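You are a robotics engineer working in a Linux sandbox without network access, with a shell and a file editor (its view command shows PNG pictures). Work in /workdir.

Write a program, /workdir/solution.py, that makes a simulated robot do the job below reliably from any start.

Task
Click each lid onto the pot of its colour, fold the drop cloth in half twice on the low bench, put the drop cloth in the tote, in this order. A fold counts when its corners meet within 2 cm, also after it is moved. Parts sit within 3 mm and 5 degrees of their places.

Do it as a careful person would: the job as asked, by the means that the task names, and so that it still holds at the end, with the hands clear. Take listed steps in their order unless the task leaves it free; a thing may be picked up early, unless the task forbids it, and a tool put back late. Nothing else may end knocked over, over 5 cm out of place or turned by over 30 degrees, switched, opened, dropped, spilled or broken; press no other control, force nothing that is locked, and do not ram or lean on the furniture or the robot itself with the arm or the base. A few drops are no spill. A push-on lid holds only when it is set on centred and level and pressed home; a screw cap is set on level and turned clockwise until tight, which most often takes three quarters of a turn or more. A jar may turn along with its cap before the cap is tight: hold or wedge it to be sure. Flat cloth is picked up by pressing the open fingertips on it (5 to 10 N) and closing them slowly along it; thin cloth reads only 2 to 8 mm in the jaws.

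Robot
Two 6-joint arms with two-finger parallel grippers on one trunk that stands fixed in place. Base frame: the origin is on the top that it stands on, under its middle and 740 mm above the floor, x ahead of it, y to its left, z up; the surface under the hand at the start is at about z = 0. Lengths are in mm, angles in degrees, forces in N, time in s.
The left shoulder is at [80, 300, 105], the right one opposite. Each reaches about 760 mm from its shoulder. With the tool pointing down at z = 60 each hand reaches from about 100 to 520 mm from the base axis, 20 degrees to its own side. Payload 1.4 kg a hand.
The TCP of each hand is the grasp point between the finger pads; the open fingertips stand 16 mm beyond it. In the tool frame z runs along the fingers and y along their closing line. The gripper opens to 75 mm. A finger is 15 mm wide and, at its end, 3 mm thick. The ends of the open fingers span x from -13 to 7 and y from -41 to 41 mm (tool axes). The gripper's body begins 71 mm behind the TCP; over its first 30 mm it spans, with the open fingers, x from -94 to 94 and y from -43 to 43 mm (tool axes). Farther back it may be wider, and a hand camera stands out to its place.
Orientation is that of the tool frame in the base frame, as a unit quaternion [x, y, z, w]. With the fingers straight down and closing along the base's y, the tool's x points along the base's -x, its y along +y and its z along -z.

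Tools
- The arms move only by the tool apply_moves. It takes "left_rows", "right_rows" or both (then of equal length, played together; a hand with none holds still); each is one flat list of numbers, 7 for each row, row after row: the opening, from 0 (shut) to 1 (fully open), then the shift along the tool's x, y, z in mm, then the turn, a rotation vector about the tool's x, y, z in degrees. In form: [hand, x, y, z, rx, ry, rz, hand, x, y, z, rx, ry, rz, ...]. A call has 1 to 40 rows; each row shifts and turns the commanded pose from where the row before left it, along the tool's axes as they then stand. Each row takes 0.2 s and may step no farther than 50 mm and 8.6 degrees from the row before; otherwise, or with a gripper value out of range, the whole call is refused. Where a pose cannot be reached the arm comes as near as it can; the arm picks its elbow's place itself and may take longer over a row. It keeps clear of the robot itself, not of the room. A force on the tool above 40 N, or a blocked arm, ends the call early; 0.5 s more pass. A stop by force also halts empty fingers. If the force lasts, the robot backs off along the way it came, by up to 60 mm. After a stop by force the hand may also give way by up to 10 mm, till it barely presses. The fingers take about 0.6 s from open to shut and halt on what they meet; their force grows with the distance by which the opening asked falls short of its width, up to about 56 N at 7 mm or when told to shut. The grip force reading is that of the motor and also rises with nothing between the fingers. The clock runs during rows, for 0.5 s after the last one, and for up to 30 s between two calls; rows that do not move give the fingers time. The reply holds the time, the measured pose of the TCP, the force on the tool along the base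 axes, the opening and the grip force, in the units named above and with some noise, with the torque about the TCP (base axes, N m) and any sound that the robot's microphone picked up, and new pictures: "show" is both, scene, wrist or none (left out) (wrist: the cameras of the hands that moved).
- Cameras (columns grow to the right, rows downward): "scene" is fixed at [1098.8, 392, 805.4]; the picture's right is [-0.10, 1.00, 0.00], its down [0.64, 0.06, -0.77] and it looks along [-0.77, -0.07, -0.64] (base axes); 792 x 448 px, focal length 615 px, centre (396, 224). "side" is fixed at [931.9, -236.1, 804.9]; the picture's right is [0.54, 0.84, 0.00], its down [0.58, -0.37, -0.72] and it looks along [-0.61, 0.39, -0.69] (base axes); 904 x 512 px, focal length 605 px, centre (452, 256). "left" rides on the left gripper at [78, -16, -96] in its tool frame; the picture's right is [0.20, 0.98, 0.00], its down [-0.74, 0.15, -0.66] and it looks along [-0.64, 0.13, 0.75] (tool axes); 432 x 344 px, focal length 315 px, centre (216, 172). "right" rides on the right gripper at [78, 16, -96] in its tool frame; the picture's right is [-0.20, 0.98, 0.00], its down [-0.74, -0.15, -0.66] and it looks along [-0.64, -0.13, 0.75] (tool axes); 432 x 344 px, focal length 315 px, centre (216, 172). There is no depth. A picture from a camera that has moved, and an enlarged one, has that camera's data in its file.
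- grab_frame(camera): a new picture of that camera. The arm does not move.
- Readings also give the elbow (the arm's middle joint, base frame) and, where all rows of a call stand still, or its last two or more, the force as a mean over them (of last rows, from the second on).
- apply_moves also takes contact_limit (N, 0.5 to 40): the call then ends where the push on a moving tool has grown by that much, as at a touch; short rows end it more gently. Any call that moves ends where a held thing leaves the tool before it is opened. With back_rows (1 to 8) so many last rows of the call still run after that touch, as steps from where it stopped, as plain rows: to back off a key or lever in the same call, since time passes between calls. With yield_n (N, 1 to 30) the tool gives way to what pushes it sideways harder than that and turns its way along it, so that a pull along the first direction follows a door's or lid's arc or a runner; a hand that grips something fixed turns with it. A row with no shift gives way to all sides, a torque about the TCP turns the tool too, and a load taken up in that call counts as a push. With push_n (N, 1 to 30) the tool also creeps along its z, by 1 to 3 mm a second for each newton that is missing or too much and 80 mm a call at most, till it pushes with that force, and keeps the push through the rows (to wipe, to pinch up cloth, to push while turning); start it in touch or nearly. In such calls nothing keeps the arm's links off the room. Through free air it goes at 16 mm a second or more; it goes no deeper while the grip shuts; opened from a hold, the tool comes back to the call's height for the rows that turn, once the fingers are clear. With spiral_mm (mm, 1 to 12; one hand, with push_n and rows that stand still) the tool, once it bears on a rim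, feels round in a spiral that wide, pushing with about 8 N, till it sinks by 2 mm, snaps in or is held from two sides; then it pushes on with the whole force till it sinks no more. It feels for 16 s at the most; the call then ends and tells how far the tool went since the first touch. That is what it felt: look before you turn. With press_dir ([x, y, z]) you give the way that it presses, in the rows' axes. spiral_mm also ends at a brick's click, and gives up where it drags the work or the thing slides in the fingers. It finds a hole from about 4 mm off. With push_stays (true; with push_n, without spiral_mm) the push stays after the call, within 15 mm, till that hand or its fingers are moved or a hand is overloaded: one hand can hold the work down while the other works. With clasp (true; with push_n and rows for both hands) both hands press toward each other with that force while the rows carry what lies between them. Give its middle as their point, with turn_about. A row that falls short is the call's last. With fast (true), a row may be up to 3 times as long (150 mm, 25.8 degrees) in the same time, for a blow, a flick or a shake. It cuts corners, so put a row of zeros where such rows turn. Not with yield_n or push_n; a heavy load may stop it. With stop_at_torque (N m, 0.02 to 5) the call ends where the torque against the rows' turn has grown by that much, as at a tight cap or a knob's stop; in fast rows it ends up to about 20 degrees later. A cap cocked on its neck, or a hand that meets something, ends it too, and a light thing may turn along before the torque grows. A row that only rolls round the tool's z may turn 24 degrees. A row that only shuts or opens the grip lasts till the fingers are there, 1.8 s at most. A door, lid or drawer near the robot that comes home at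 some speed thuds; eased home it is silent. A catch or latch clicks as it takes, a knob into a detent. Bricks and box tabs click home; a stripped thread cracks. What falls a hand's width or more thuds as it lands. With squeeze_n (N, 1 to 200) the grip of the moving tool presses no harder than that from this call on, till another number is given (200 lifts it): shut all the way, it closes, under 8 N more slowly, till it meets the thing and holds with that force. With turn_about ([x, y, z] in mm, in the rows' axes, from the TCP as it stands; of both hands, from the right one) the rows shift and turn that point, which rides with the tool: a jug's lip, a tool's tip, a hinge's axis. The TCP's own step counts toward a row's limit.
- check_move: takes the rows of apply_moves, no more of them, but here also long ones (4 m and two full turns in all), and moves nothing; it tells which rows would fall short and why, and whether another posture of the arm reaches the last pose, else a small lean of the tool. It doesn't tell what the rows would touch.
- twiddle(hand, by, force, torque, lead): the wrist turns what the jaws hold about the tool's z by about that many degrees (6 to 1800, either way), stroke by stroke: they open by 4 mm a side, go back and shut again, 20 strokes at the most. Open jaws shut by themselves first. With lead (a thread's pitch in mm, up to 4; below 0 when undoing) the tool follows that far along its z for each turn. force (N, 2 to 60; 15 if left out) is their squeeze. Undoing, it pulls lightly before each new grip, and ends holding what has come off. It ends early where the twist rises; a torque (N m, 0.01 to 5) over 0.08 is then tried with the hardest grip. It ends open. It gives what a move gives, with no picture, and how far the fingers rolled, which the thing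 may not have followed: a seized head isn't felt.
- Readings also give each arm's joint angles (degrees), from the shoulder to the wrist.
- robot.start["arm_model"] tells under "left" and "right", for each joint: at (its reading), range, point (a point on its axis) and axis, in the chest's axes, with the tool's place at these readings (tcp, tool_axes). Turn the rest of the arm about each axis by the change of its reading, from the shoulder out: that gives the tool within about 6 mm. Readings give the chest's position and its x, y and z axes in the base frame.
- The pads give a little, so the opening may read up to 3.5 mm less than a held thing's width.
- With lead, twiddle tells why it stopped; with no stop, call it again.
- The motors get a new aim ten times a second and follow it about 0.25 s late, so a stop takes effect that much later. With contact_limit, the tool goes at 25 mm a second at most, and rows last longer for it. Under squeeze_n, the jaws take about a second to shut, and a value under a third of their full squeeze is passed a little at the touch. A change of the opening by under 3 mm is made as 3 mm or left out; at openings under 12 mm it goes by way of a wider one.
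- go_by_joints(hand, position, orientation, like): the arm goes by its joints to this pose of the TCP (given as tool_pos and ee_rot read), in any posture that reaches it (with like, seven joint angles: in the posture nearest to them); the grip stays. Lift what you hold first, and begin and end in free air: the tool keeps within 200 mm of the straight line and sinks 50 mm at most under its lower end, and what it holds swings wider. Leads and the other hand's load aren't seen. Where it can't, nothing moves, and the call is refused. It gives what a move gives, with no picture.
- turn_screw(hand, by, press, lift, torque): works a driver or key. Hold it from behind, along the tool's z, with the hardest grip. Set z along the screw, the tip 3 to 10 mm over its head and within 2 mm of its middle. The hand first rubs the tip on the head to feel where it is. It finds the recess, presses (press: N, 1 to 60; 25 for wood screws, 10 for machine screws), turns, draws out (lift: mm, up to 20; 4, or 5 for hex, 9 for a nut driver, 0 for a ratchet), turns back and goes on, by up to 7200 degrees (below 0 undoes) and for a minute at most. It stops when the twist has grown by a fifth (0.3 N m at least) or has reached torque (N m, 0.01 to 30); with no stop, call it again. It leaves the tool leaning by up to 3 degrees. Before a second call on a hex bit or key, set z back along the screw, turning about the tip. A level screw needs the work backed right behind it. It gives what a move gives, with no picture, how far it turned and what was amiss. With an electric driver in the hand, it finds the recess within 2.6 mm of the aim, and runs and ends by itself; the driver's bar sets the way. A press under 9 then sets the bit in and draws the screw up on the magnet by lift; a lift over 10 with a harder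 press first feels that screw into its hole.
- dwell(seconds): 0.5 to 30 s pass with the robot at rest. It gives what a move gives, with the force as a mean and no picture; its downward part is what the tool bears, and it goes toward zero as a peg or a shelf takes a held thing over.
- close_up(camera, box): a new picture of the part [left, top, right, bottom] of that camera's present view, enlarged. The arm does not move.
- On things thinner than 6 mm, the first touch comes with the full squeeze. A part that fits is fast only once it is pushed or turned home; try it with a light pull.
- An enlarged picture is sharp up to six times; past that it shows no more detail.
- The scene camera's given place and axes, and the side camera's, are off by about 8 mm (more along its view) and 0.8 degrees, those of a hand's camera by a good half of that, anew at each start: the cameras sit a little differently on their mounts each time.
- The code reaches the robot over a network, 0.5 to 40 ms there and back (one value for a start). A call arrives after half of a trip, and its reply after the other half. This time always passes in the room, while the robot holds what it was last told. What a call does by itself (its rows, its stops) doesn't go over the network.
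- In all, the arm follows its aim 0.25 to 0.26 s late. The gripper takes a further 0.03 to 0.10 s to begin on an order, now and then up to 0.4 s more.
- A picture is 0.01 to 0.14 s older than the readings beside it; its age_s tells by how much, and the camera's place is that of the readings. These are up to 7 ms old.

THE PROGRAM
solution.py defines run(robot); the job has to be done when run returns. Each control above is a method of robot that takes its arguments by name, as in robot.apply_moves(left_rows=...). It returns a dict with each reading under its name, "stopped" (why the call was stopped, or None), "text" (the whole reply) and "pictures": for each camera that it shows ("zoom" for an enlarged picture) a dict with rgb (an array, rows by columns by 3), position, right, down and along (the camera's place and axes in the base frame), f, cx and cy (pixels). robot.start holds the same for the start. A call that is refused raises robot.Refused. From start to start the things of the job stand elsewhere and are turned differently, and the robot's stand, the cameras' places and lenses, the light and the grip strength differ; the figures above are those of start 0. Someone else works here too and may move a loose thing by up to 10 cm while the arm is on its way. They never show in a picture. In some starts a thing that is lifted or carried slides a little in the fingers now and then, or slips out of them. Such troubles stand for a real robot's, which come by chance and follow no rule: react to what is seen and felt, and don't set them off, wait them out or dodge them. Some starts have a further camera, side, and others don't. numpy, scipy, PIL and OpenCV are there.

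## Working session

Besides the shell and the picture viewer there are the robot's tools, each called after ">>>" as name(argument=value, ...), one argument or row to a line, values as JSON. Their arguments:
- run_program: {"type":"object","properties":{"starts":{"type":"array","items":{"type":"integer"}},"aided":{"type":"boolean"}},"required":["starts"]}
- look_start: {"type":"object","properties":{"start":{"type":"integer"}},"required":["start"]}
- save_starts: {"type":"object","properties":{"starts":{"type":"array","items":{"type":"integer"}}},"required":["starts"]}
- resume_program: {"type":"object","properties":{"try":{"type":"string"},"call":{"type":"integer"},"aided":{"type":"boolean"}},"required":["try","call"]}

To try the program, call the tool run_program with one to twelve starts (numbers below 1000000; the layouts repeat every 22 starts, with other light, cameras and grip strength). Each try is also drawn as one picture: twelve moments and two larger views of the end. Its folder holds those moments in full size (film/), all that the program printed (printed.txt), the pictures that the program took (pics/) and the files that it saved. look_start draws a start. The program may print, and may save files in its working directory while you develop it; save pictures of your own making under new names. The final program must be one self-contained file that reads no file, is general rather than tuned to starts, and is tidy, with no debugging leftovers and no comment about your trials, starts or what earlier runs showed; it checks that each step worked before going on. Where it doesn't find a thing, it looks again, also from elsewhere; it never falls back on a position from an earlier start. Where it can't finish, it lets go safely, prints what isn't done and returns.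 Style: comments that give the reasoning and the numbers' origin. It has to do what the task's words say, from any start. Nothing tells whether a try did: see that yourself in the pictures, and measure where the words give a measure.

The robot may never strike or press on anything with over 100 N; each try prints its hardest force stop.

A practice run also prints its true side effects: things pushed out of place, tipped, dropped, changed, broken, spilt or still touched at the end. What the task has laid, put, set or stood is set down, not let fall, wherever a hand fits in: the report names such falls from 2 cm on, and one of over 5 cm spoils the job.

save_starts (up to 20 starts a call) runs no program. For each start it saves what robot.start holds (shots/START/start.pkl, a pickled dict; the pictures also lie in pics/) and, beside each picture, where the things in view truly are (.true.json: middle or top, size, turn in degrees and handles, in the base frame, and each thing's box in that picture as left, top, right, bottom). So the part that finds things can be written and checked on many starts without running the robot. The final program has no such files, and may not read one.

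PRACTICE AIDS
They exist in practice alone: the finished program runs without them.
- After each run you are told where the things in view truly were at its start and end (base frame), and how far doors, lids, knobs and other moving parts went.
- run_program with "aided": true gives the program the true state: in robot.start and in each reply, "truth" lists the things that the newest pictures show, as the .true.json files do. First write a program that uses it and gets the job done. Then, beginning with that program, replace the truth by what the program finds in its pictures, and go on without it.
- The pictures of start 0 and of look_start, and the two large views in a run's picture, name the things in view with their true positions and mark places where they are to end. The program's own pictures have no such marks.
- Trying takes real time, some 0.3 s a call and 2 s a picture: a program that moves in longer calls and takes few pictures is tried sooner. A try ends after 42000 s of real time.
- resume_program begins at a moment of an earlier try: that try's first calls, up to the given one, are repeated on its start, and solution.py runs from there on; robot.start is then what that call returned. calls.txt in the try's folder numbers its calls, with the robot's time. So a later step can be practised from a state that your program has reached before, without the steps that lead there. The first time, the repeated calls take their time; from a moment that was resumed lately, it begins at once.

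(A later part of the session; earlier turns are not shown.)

View /workdir/view/a.png

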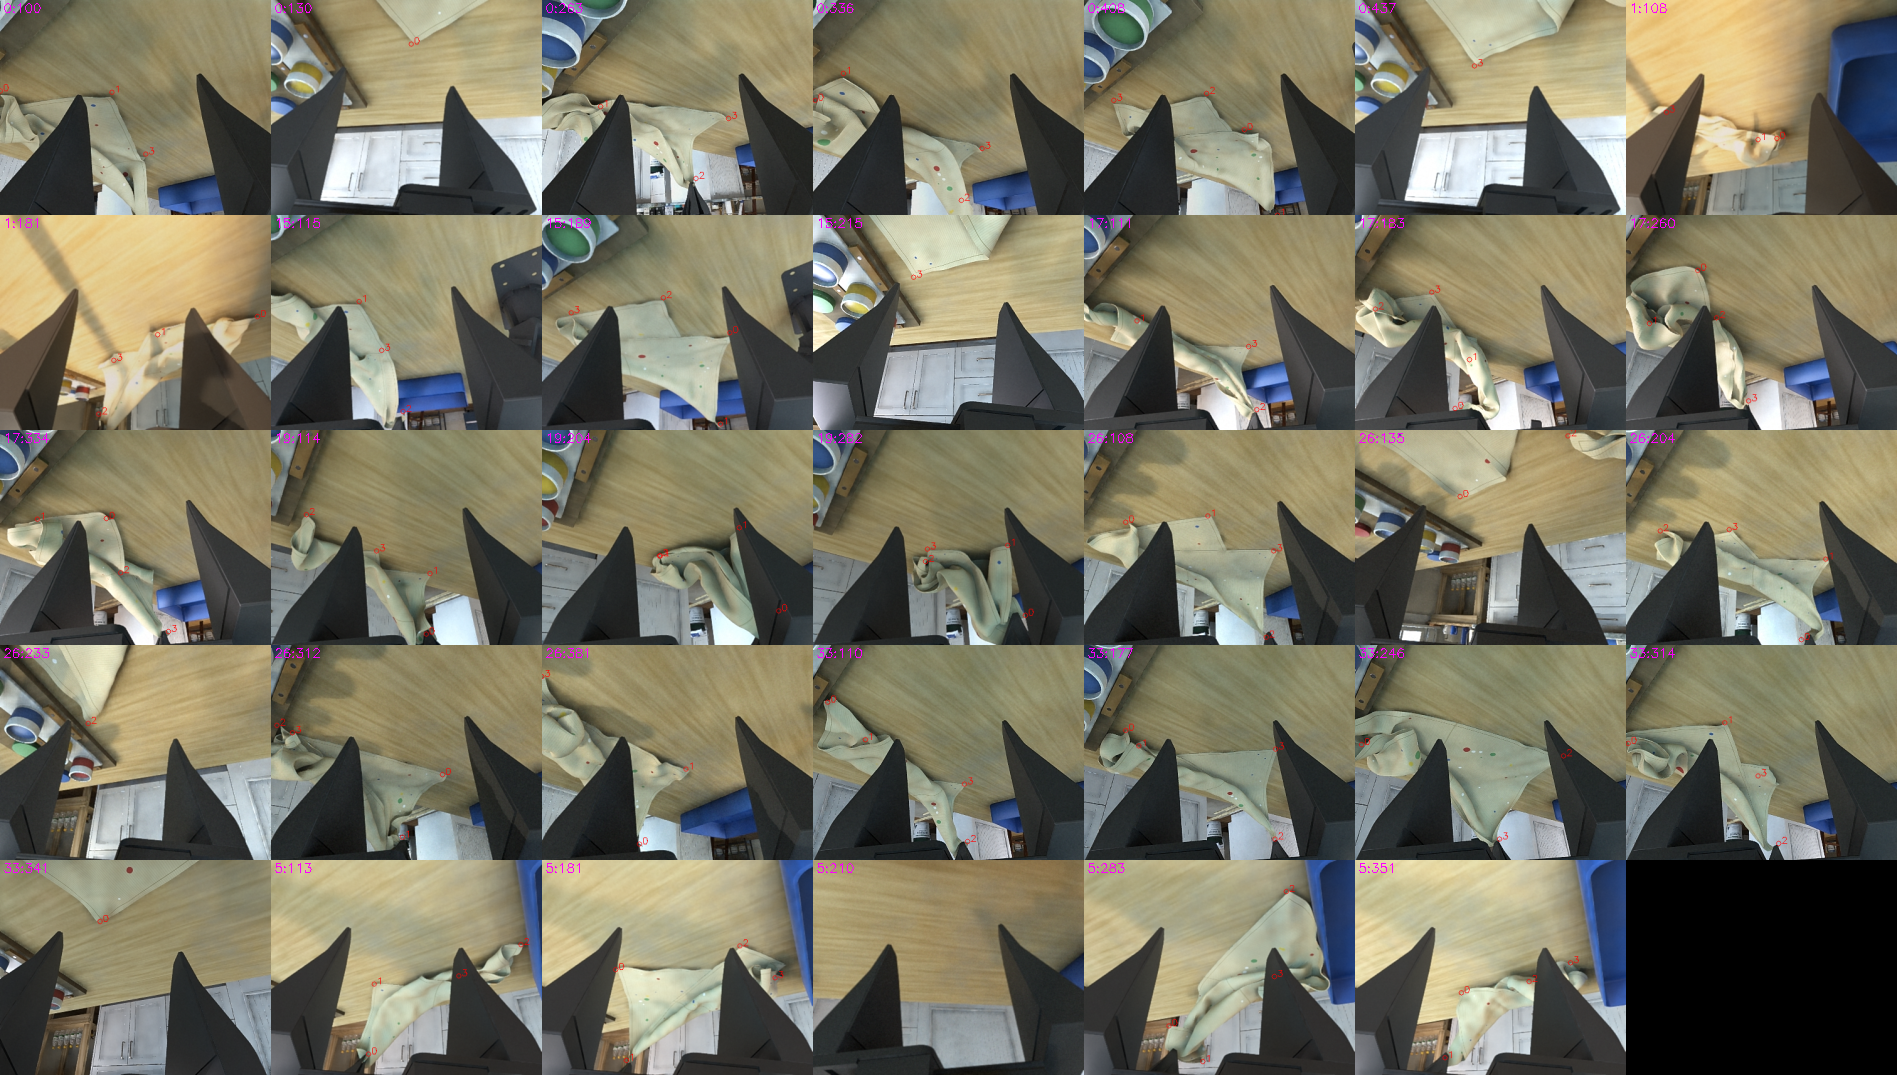

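```bash
cd /workdir && cat > dev/land.py <<'EOF'
from kept import *
import re
from lib import along,DEG
S=shots(sys.argv[1])
for f in sorted(glob.glob('/workdir/runs/'+sys.argv[1]+'*/notes.txt')):
    run=f.split('/')[-2].replace('_start','/');L=open(f).read().split('\n')
    for s in S:
        if s.name.split(':')[0]!=run or s.tag!=sys.argv[2]: continue
        l=[l for l in L if ': frame' in l and int(l.split(':')[0])<s.call][-1]
        v=[float(x) for x in re.findall(r'-?\d+\.?\d*',l.split('frame')[1])];o=np.array(v[:3]);yaw=v[3]*DEG
        side=(-1 if s.middle[1]<-1e9 else 1)
        famB=run.split('/')[1] in '1 2 5 6 8 10 14 20'.split()
        side=(-1 if famB else 1)*(-1 if abs(v[3])>100 else 1)
        c=s.corners-o;loc=np.c_[c@along(yaw),side*c@along(yaw+np.pi/2),c[:,2]].astype(int)
        print(s.name,v[:2],int(v[3]),loc[np.argsort(loc[:,1])].tolist())
EOF
python3 dev/land.py 039 flaps
```

```text
039/0:94 [250.0, 166.8] 0 [[183, -203, 128], [45, 0, 7], [138, 203, 2], [176, 325, 127]]
039/0:124 [410.0, 146.8] 160 [[217, -147, 156], [41, 14, 1], [217, 214, 315], [114, 233, 80]]
039/0:257 [330.0, 166.8] 0 [[117, -251, 18], [178, -171, 76], [43, 168, 18], [182, 229, 117]]
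039/0:330 [250.0, 166.8] 0 [[182, -200, 87], [96, -99, 2], [78, 197, 18], [197, 290, 86]]
039/0:402 [250.0, 146.8] 10 [[177, -195, 144], [46, -10, 9], [125, 132, 1], [191, 355, 145]]
039/0:431 [410.0, 146.8] 160 [[213, -153, 160], [15, -27, 17], [206, 2, 145], [211, 221, 336]]
039/1:102 [330.0, 65.9] -40 [[176, -188, 120], [230, -165, 119], [165, 146, 1], [193, 239, 132]]
039/1:175 [330.0, -54.1] 10 [[195, -204, 121], [86, 15, 19], [153, 212, 4], [182, 337, 116]]
039/15:109 [210.0, 160.3] 0 [[204, -178, 143], [80, -10, 6], [189, 150, 16], [194, 345, 119]]
039/15:183 [230.0, 140.3] 10 [[190, -195, 137], [35, 3, 4], [30, 177, 1], [187, 394, 134]]
039/15:209 [410.0, 140.3] 160 [[215, -154, 154], [0, -62, 1], [217, 34, 84], [220, 239, 333]]
039/17:105 [290.0, 115.2] 0 [[201, -196, 139], [182, -30, 5], [103, 217, 4], [188, 377, 118]]
039/17:177 [330.0, 135.2] -10 [[204, -175, 94], [86, -72, 1], [194, 167, 1], [213, 169, 132]]
039/17:254 [310.0, 135.2] -10 [[235, -154, 84], [82, -101, 28], [136, -30, 39], [178, 238, 100]]
039/17:328 [290.0, 115.2] 0 [[190, -196, 94], [62, -22, 21], [214, 172, 1], [200, 367, 130]]
039/19:108 [370.0, 38.0] -10 [[185, -196, 123], [147, 27, 1], [147, 210, 2], [196, 262, 132]]
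039/19:198 [370.0, 18.0] 40 [[188, -203, 115], [191, -113, 24], [98, 122, 1], [195, 163, 132]]
039/19:276 [330.0, 18.0] 40 [[222, -184, 119], [161, -113, 1], [155, 130, 13], [198, 133, 133]]
039/26:102 [330.0, 85.6] 0 [[191, -197, 125], [46, 9, 1], [59, 186, 6], [206, 372, 138]]
039/26:129 [430.0, 65.6] 140 [[204, -143, 146], [4, -52, 1], [210, 23, 113], [197, 232, 342]]
039/26:198 [330.0, 85.6] 0 [[197, -198, 116], [89, -17, 1], [60, 220, 3], [215, 344, 141]]
039/26:227 [430.0, 45.6] 150 [[204, -198, 118], [-35, -75, 9], [257, 41, 54], [190, 210, 327]]
039/26:306 [370.0, 85.6] -10 [[188, -191, 136], [133, -140, 18], [86, 194, 1], [195, 217, 118]]
039/26:375 [270.0, 125.6] -20 [[211, -208, 126], [161, -124, 1], [38, 179, 1], [190, 281, 130]]
039/33:104 [310.0, 89.1] -10 [[201, -181, 145], [187, -62, 44], [130, 236, 1], [186, 365, 128]]
039/33:171 [350.0, 69.1] 0 [[182, -211, 125], [175, -93, 1], [23, 155, 1], [201, 363, 125]]
039/33:240 [350.0, 89.1] -10 [[99, -195, 20], [233, -185, 41], [-27, 188, 1], [186, 264, 125]]
039/33:308 [310.0, 89.1] -10 [[196, -205, 146], [57, -23, 1], [136, 159, 1], [192, 361, 122]]
039/33:335 [410.0, 149.1] 160 [[209, -151, 138], [14, -34, 2], [206, 240, 320], [126, 249, 54]]
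039/5:107 [390.0, -22.1] 10 [[188, -201, 136], [194, -11, 3], [93, 172, 6], [194, 305, 131]]
039/5:175 [390.0, -22.1] 10 [[209, -197, 113], [93, -74, 3], [16, 160, 8], [186, 347, 129]]
039/5:204 [410.0, -142.1] 200 [[158, -202, 89], [208, -194, 128], [218, 200, 1], [211, 224, 289]]
039/5:277 [410.0, -2.1] 0 [[178, -192, 117], [-11, -104, 12], [244, 165, 151], [168, 215, 85]]
039/5:345 [410.0, -2.1] 0 [[193, -220, 133], [174, -97, 53], [164, 114, 29], [217, 235, 124]]
```

```bash
cd /workdir && sh dev/nt.sh 039 ': end |## end' 150 | sed -e 's/Corner//;s/straight/st/' -e 's/\[\[.*\[(/ [(/' | head -120
```

```text
== 039_start0
48: end ([318.  185.1] in -5 angle 90 st 0.00 hems [0. 0.]) 4.73
50: end ([289.  334.6] in 11 angle 90 st 0.00 hems [0. 0.]) 8.72
52: end ([516.5 318.6] in -164 angle 90 st 0.00 hems [0. 0.]) 12.39
54: end ([473.5 187.1] in 131 angle 90 st 0.00 hems [0. 0.]) 15.08
64: ## end t=104  [('left', 2, 20, 2.4, 55.6)]
208: end ([148.2 177.8] in 22 angle 85 st 1.00 hems [5.1 4. ]) 6.64
218: ## end t=336  [('left', 2, 13, 2.7, 49.6)]
283: end ([575.3 440.8] in -141 angle 90 st 0.00 hems [0. 0.]) -4.24
285: end ([545.8   5.8] in 50 angle 90 st 0.00 hems [0. 0.]) 1.77
287: end ([378.8 354.8] in -45 angle 90 st 0.00 hems [0. 0.]) 12.86
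289: end ([471.3  63.8] in 42 angle 90 st 0.00 hems [0. 0.]) 15.64
301: ## end t=468  [('left', 2, 69, 1.8, 55.9
355: end ([452.4 534.7] in -94 angle 90 st 0.00 hems [0. 0.]) 3.44
357: end ([356.8  81. ] in 38 angle 89 st 1.00 hems [4.1 1.9]) 10.47
367: ## end t=570  [('left', 1, 27, 2.4, 56.0)]
== 039_start1
57: end ([ 379.1 -330.2] in 20 angle 90 st 0.00 hems [0. 0.]) 2.49
59: end ([379.1 -98.2] in -68 angle 90 st 0.00 hems [0. 0.]) 6.11
61: end ([ 573.1 -259.7] in 178 angle 90 st 0.00 hems [0. 0.]) 15.83
63: end ([ 539.6 -174.2] in -157 angle 90 st 0.00 hems [0. 0.]) 21.79
73: ## end t=135  [('right', 2, 31, 12.7, 53
128: end ([ 294.2 -220.9] in -29 angle 90 st 0.00 hems [0. 0.]) 4.80
130: end ([ 346.7 -289.4] in 80 angle 90 st 0.00 hems [0. 0.]) 8.60
132: end ([558.2  65.6] in -94 angle 90 st 0.00 hems [0. 0.]) 9.32
134: end ([642.2 -31.9] in -175 angle 90 st 0.00 hems [0. 0.]) 14.21
144: ## end t=245  [('right', 2, 21, 2.8, 53.
201: end ([606.3  44.6] in -152 angle 90 st 0.00 hems [0. 0.]) 2.24
203: end ([529.3  79.1] in -79 angle 90 st 0.00 hems [0. 0.]) 4.32
205: end ([ 662.3 -381.4] in 132 angle 90 st 0.00 hems [0. 0.]) 17.00
207: end ([453.3 -99.9] in 10 angle 90 st 0.00 hems [0. 0.]) 17.88
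223: end ([607.4  43.7] in -153 angle 90 st 0.00 hems [0. 0.]) 1.89
225: end ([527.4  78.2] in -77 angle 90 st 0.00 hems [0. 0.]) 4.01
227: end ([ 660.4 -382.3] in 131 angle 90 st 0.00 hems [0. 0.]) 17.06
229: end ([ 518.4 -308.8] in 4 angle 90 st 0.00 hems [0. 0.]) 17.89
== 039_start15
60: end ([338.  149.5] in 5 angle 90 st 0.00 hems [0. 0.]) 2.99
62: end ([391.  383.5] in -101 angle 90 st 0.00 hems [0. 0.]) 5.02
64: end ([568.  217.5] in 171 angle 90 st 0.00 hems [0. 0.]) 14.06
66: end ([510. 176.] in 122 angle 90 st 0.00 hems [0. 0.]) 15.65
76: ## end t=129  [('left', 2, 7, 2.9, 52.7)]
135: end ([364.  488.5] in 3 angle 90 st 0.00 hems [0. 0.]) 5.96
137: end ([392.5  61. ] in 60 angle 90 st 0.00 hems [0. 0.]) 7.95
139: end ([296.4 173.1] in 25 angle 100 st 0.93 hems [5.8 4.3]) 10.28
149: ## end t=240  [('left', 1, 23, 2.4, 29.6)]
== 039_start17
60: end ([290.7 162.2] in 3 angle 80 st 0.93 hems [1.9 3.4]) 6.72
70: ## end t=142  [('left', 2, 12, 2.2, 60.3)]
131: end ([513.5  12.6] in 132 angle 90 st 0.00 hems [0. 0.]) 0.65
133: end ([495.  458.6] in -118 angle 90 st 0.00 hems [0. 0.]) 2.74
135: end ([390.5 422.6] in -32 angle 90 st 0.00 hems [0. 0.]) 12.23
146: ## end t=260  [('left', 0, 36, 3.3, 56.3)]
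203: end ([480.5 400. ] in -80 angle 90 st 0.00 hems [0. 0.]) 4.61
205: end ([568.   27.5] in 130 angle 90 st 0.00 hems [0. 0.]) 7.18
207: end ([410.1  88.6] in 17 angle 95 st 1.00 hems [2.4 1.8]) 12.24
217: ## end t=373  [('left', 3, 21, 2.2, 59.9)]
280: end ([524.4 427.4] in -90 angle 90 st 0.00 hems [0. 0.]) -5.20
282: end ([581.9  51.4] in 155 angle 90 st 0.00 hems [0. 0.]) 5.27
284: end ([366.9  59.4] in 12 angle 90 st 0.00 hems [0. 0.]) 9.09
296: ## end t=505  [('left', 3, 28, 2.2, 59.6)
== 039_start19
58: end ([325.7 301.8] in -86 angle 90 st 0.00 hems [0. 0.]) 4.72
60: end ([296.2  39.8] in 44 angle 90 st 0.00 hems [0. 0.]) 7.36
62: end ([457.2 109.8] in 150 angle 90 st 0.00 hems [0. 0.]) 13.91
64: end ([459.7 187.3] in -159 angle 90 st 0.00 hems [0. 0.]) 22.90
74: ## end t=138  [('left', 0, 18, 4.1, 59.0)]
134: end ([485.9 323.1] in -86 angle 90 st 0.00 hems [0. 0.]) 4.18
136: end ([495.9 -81.4] in 29 angle 90 st 0.00 hems [0. 0.]) 16.11
138: end ([578.9 209.6] in -144 angle 90 st 0.00 hems [0. 0.]) 26.33
153: end ([486.7 322.8] in -88 angle 90 st 0.00 hems [0. 0.]) 4.74
155: end ([497.7 -81.7] in 31 angle 90 st 0.00 hems [0. 0.]) 14.99
157: end ([578.7 212.8] in -142 angle 90 st 0.00 hems [0. 0.]) 26.18
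168: ## end t=291  [('left', 0, 21, 3.7, 58.7)]
224: end ([401.2 277.1] in -53 angle 90 st 0.00 hems [0. 0.]) 9.52
226: end ([581.2 127.1] in -151 angle 90 st 0.00 hems [0. 0.]) 12.59
228: end ([401.7 145.1] in 35 angle 90 st 0.00 hems [0. 0.]) 20.68
230: end ([515.7  78.6] in 64 angle 90 st 0.00 hems [0. 0.]) 25.12
241: ## end t=402  [('left', 0, 22, 3.3, 59.2)
== 039_start26
58: end ([373.6 272.1] in 1 angle 90 st 0.00 hems [0. 0.]) 8.04
60: end ([388.7  41.2] in 9 angle 78 st 0.86 hems [4.  1.7]) 8.66
70: ## end t=132  [('left', 2, 20, 1.6, 58.9)]
155: end ([457.  276.6] in -149 angle 90 st 0.00 hems [0. 0.]) 4.77
157: end ([414.8  27.2] in 134 angle 95 st 0.96 hems [2.2 5. ]) 11.26
167: ## end t=283  [('left', 0, 24, 2.0, 58.7)
253: end ([314.5 381.5] in -98 angle 90 st 0.00 hems [0. 0.]) -7.01
255: end ([151. -76.] in 55 angle 90 st 0.00 hems [0. 0.]) 3.68
257: end ([427.5 -13. ] in 177 angle 90 st 0.00 hems [0. 0.]) 6.28
259: end ([176.  203.9] in -38 angle 87 st 0.86 hems [4.3 1.9]) 15.02
270: ## end t=445  [('left', 1, 11, 2.0, 58.6)]
332: end ([522. -37.] in 50 angle 90 st 0.00 hems [0. 0.]) 7.54
334: end ([463.3 292. ] in -37 angle 92 st 1.00 hems [4.2 4.2]) 9.79
344: ## end t=566  [('left', 0, 21, 2.3, 58.8)]
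== 039_start33
59: end ([308.2 122.4] in -20 angle 90 st 0.00 hems [0. 0.]) 3.59
61: end ([357.7 363.9] in -77 angle 90 st 0.00 hems [0. 0.]) 10.92
63: end ([533.7 144.9] in 150 angle 90 st 0.00 hems [0. 0.]) 11.21
73: ## end t=128  [('left', 2, 22, 2.0, 59.2)]
130: end ([538.5 457.6] in -15 angle 90 st 0.64 hems [3.3 7.9]) -0.08
141: ## end t=232  [('left', 2, 5, 1.6, 59.1)]
197: end ([519.8 456.1] in -46 angle 90 st 0.00 hems [0. 0.]) -3.36
199: end ([511.8 -36.9] in 41 angle 90 st 0.00 hems [0. 0.]) 6.56
201: end ([365.9 228.7] in -3 angle 93 st 1.00 hems [6.4 4.6]) 10.65
212: ## end t=339  [('left', 3, 16, 2.3, 48.3)]
266: end ([627.4 -22.7] in 153 angle 90 st 0.00 hems [0. 0.]) 4.60
268: end ([348.5 298.2] in -32 angle 85 st 1.00 hems [9.1 5.2]) 7.25
278: ## end t=438  [('left', 2, 13, 2.3, 59.2
== 039_start5
59: end ([373.1 -95.3] in -72 angle 90 st 0.00 hems [0. 0.]) 6.58
61: end ([ 392.6 -366.8] in 54 angle 90 st 0.00 hems [0. 0.]) 6.93
63: end ([ 564.1 -285.8] in 173 angle 90 st 0.00 hems [0. 0.]) 17.93
65: end ([ 500.6 -154.8] in -133 angle 90 st 0.00 hems [0. 0.]) 21.39
75: ## end t=144  [('right', 0, 14, 2.9, 15
133: end ([ 633.8 -399.2] in 47 angle 90 st 0.00 hems [0. 0.]) 2.72
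135: end ([ 514.4 -186.4] in -0 angle 101 st 0.96 hems [2.3 3.1]) 14.20
145: ## end t=254  [('right', 1, 16, 1.1, 53.1
231: end ([ 216.1 -382.9] in 61 angle 90 st 0.00 hems [0. 0.]) 2.10
233: end ([328.6  56.6] in -110 angle 90 st 0.00 hems [0. 0.]) 7.52
235: end ([174.6  42.6] in -54 angle 90 st 0.00 hems [0. 0.]) 8.08
237: end ([ 326.1 -342.9] in 158 angle 90 st 0.00 hems [0. 0.]) 16.07
```

```bash
cd /workdir && python3 dev/at.py 039 '/(0|15|17|19|26|33|5|1) [1-4][0-9][0-9]: end' 10
```

```text
63
```

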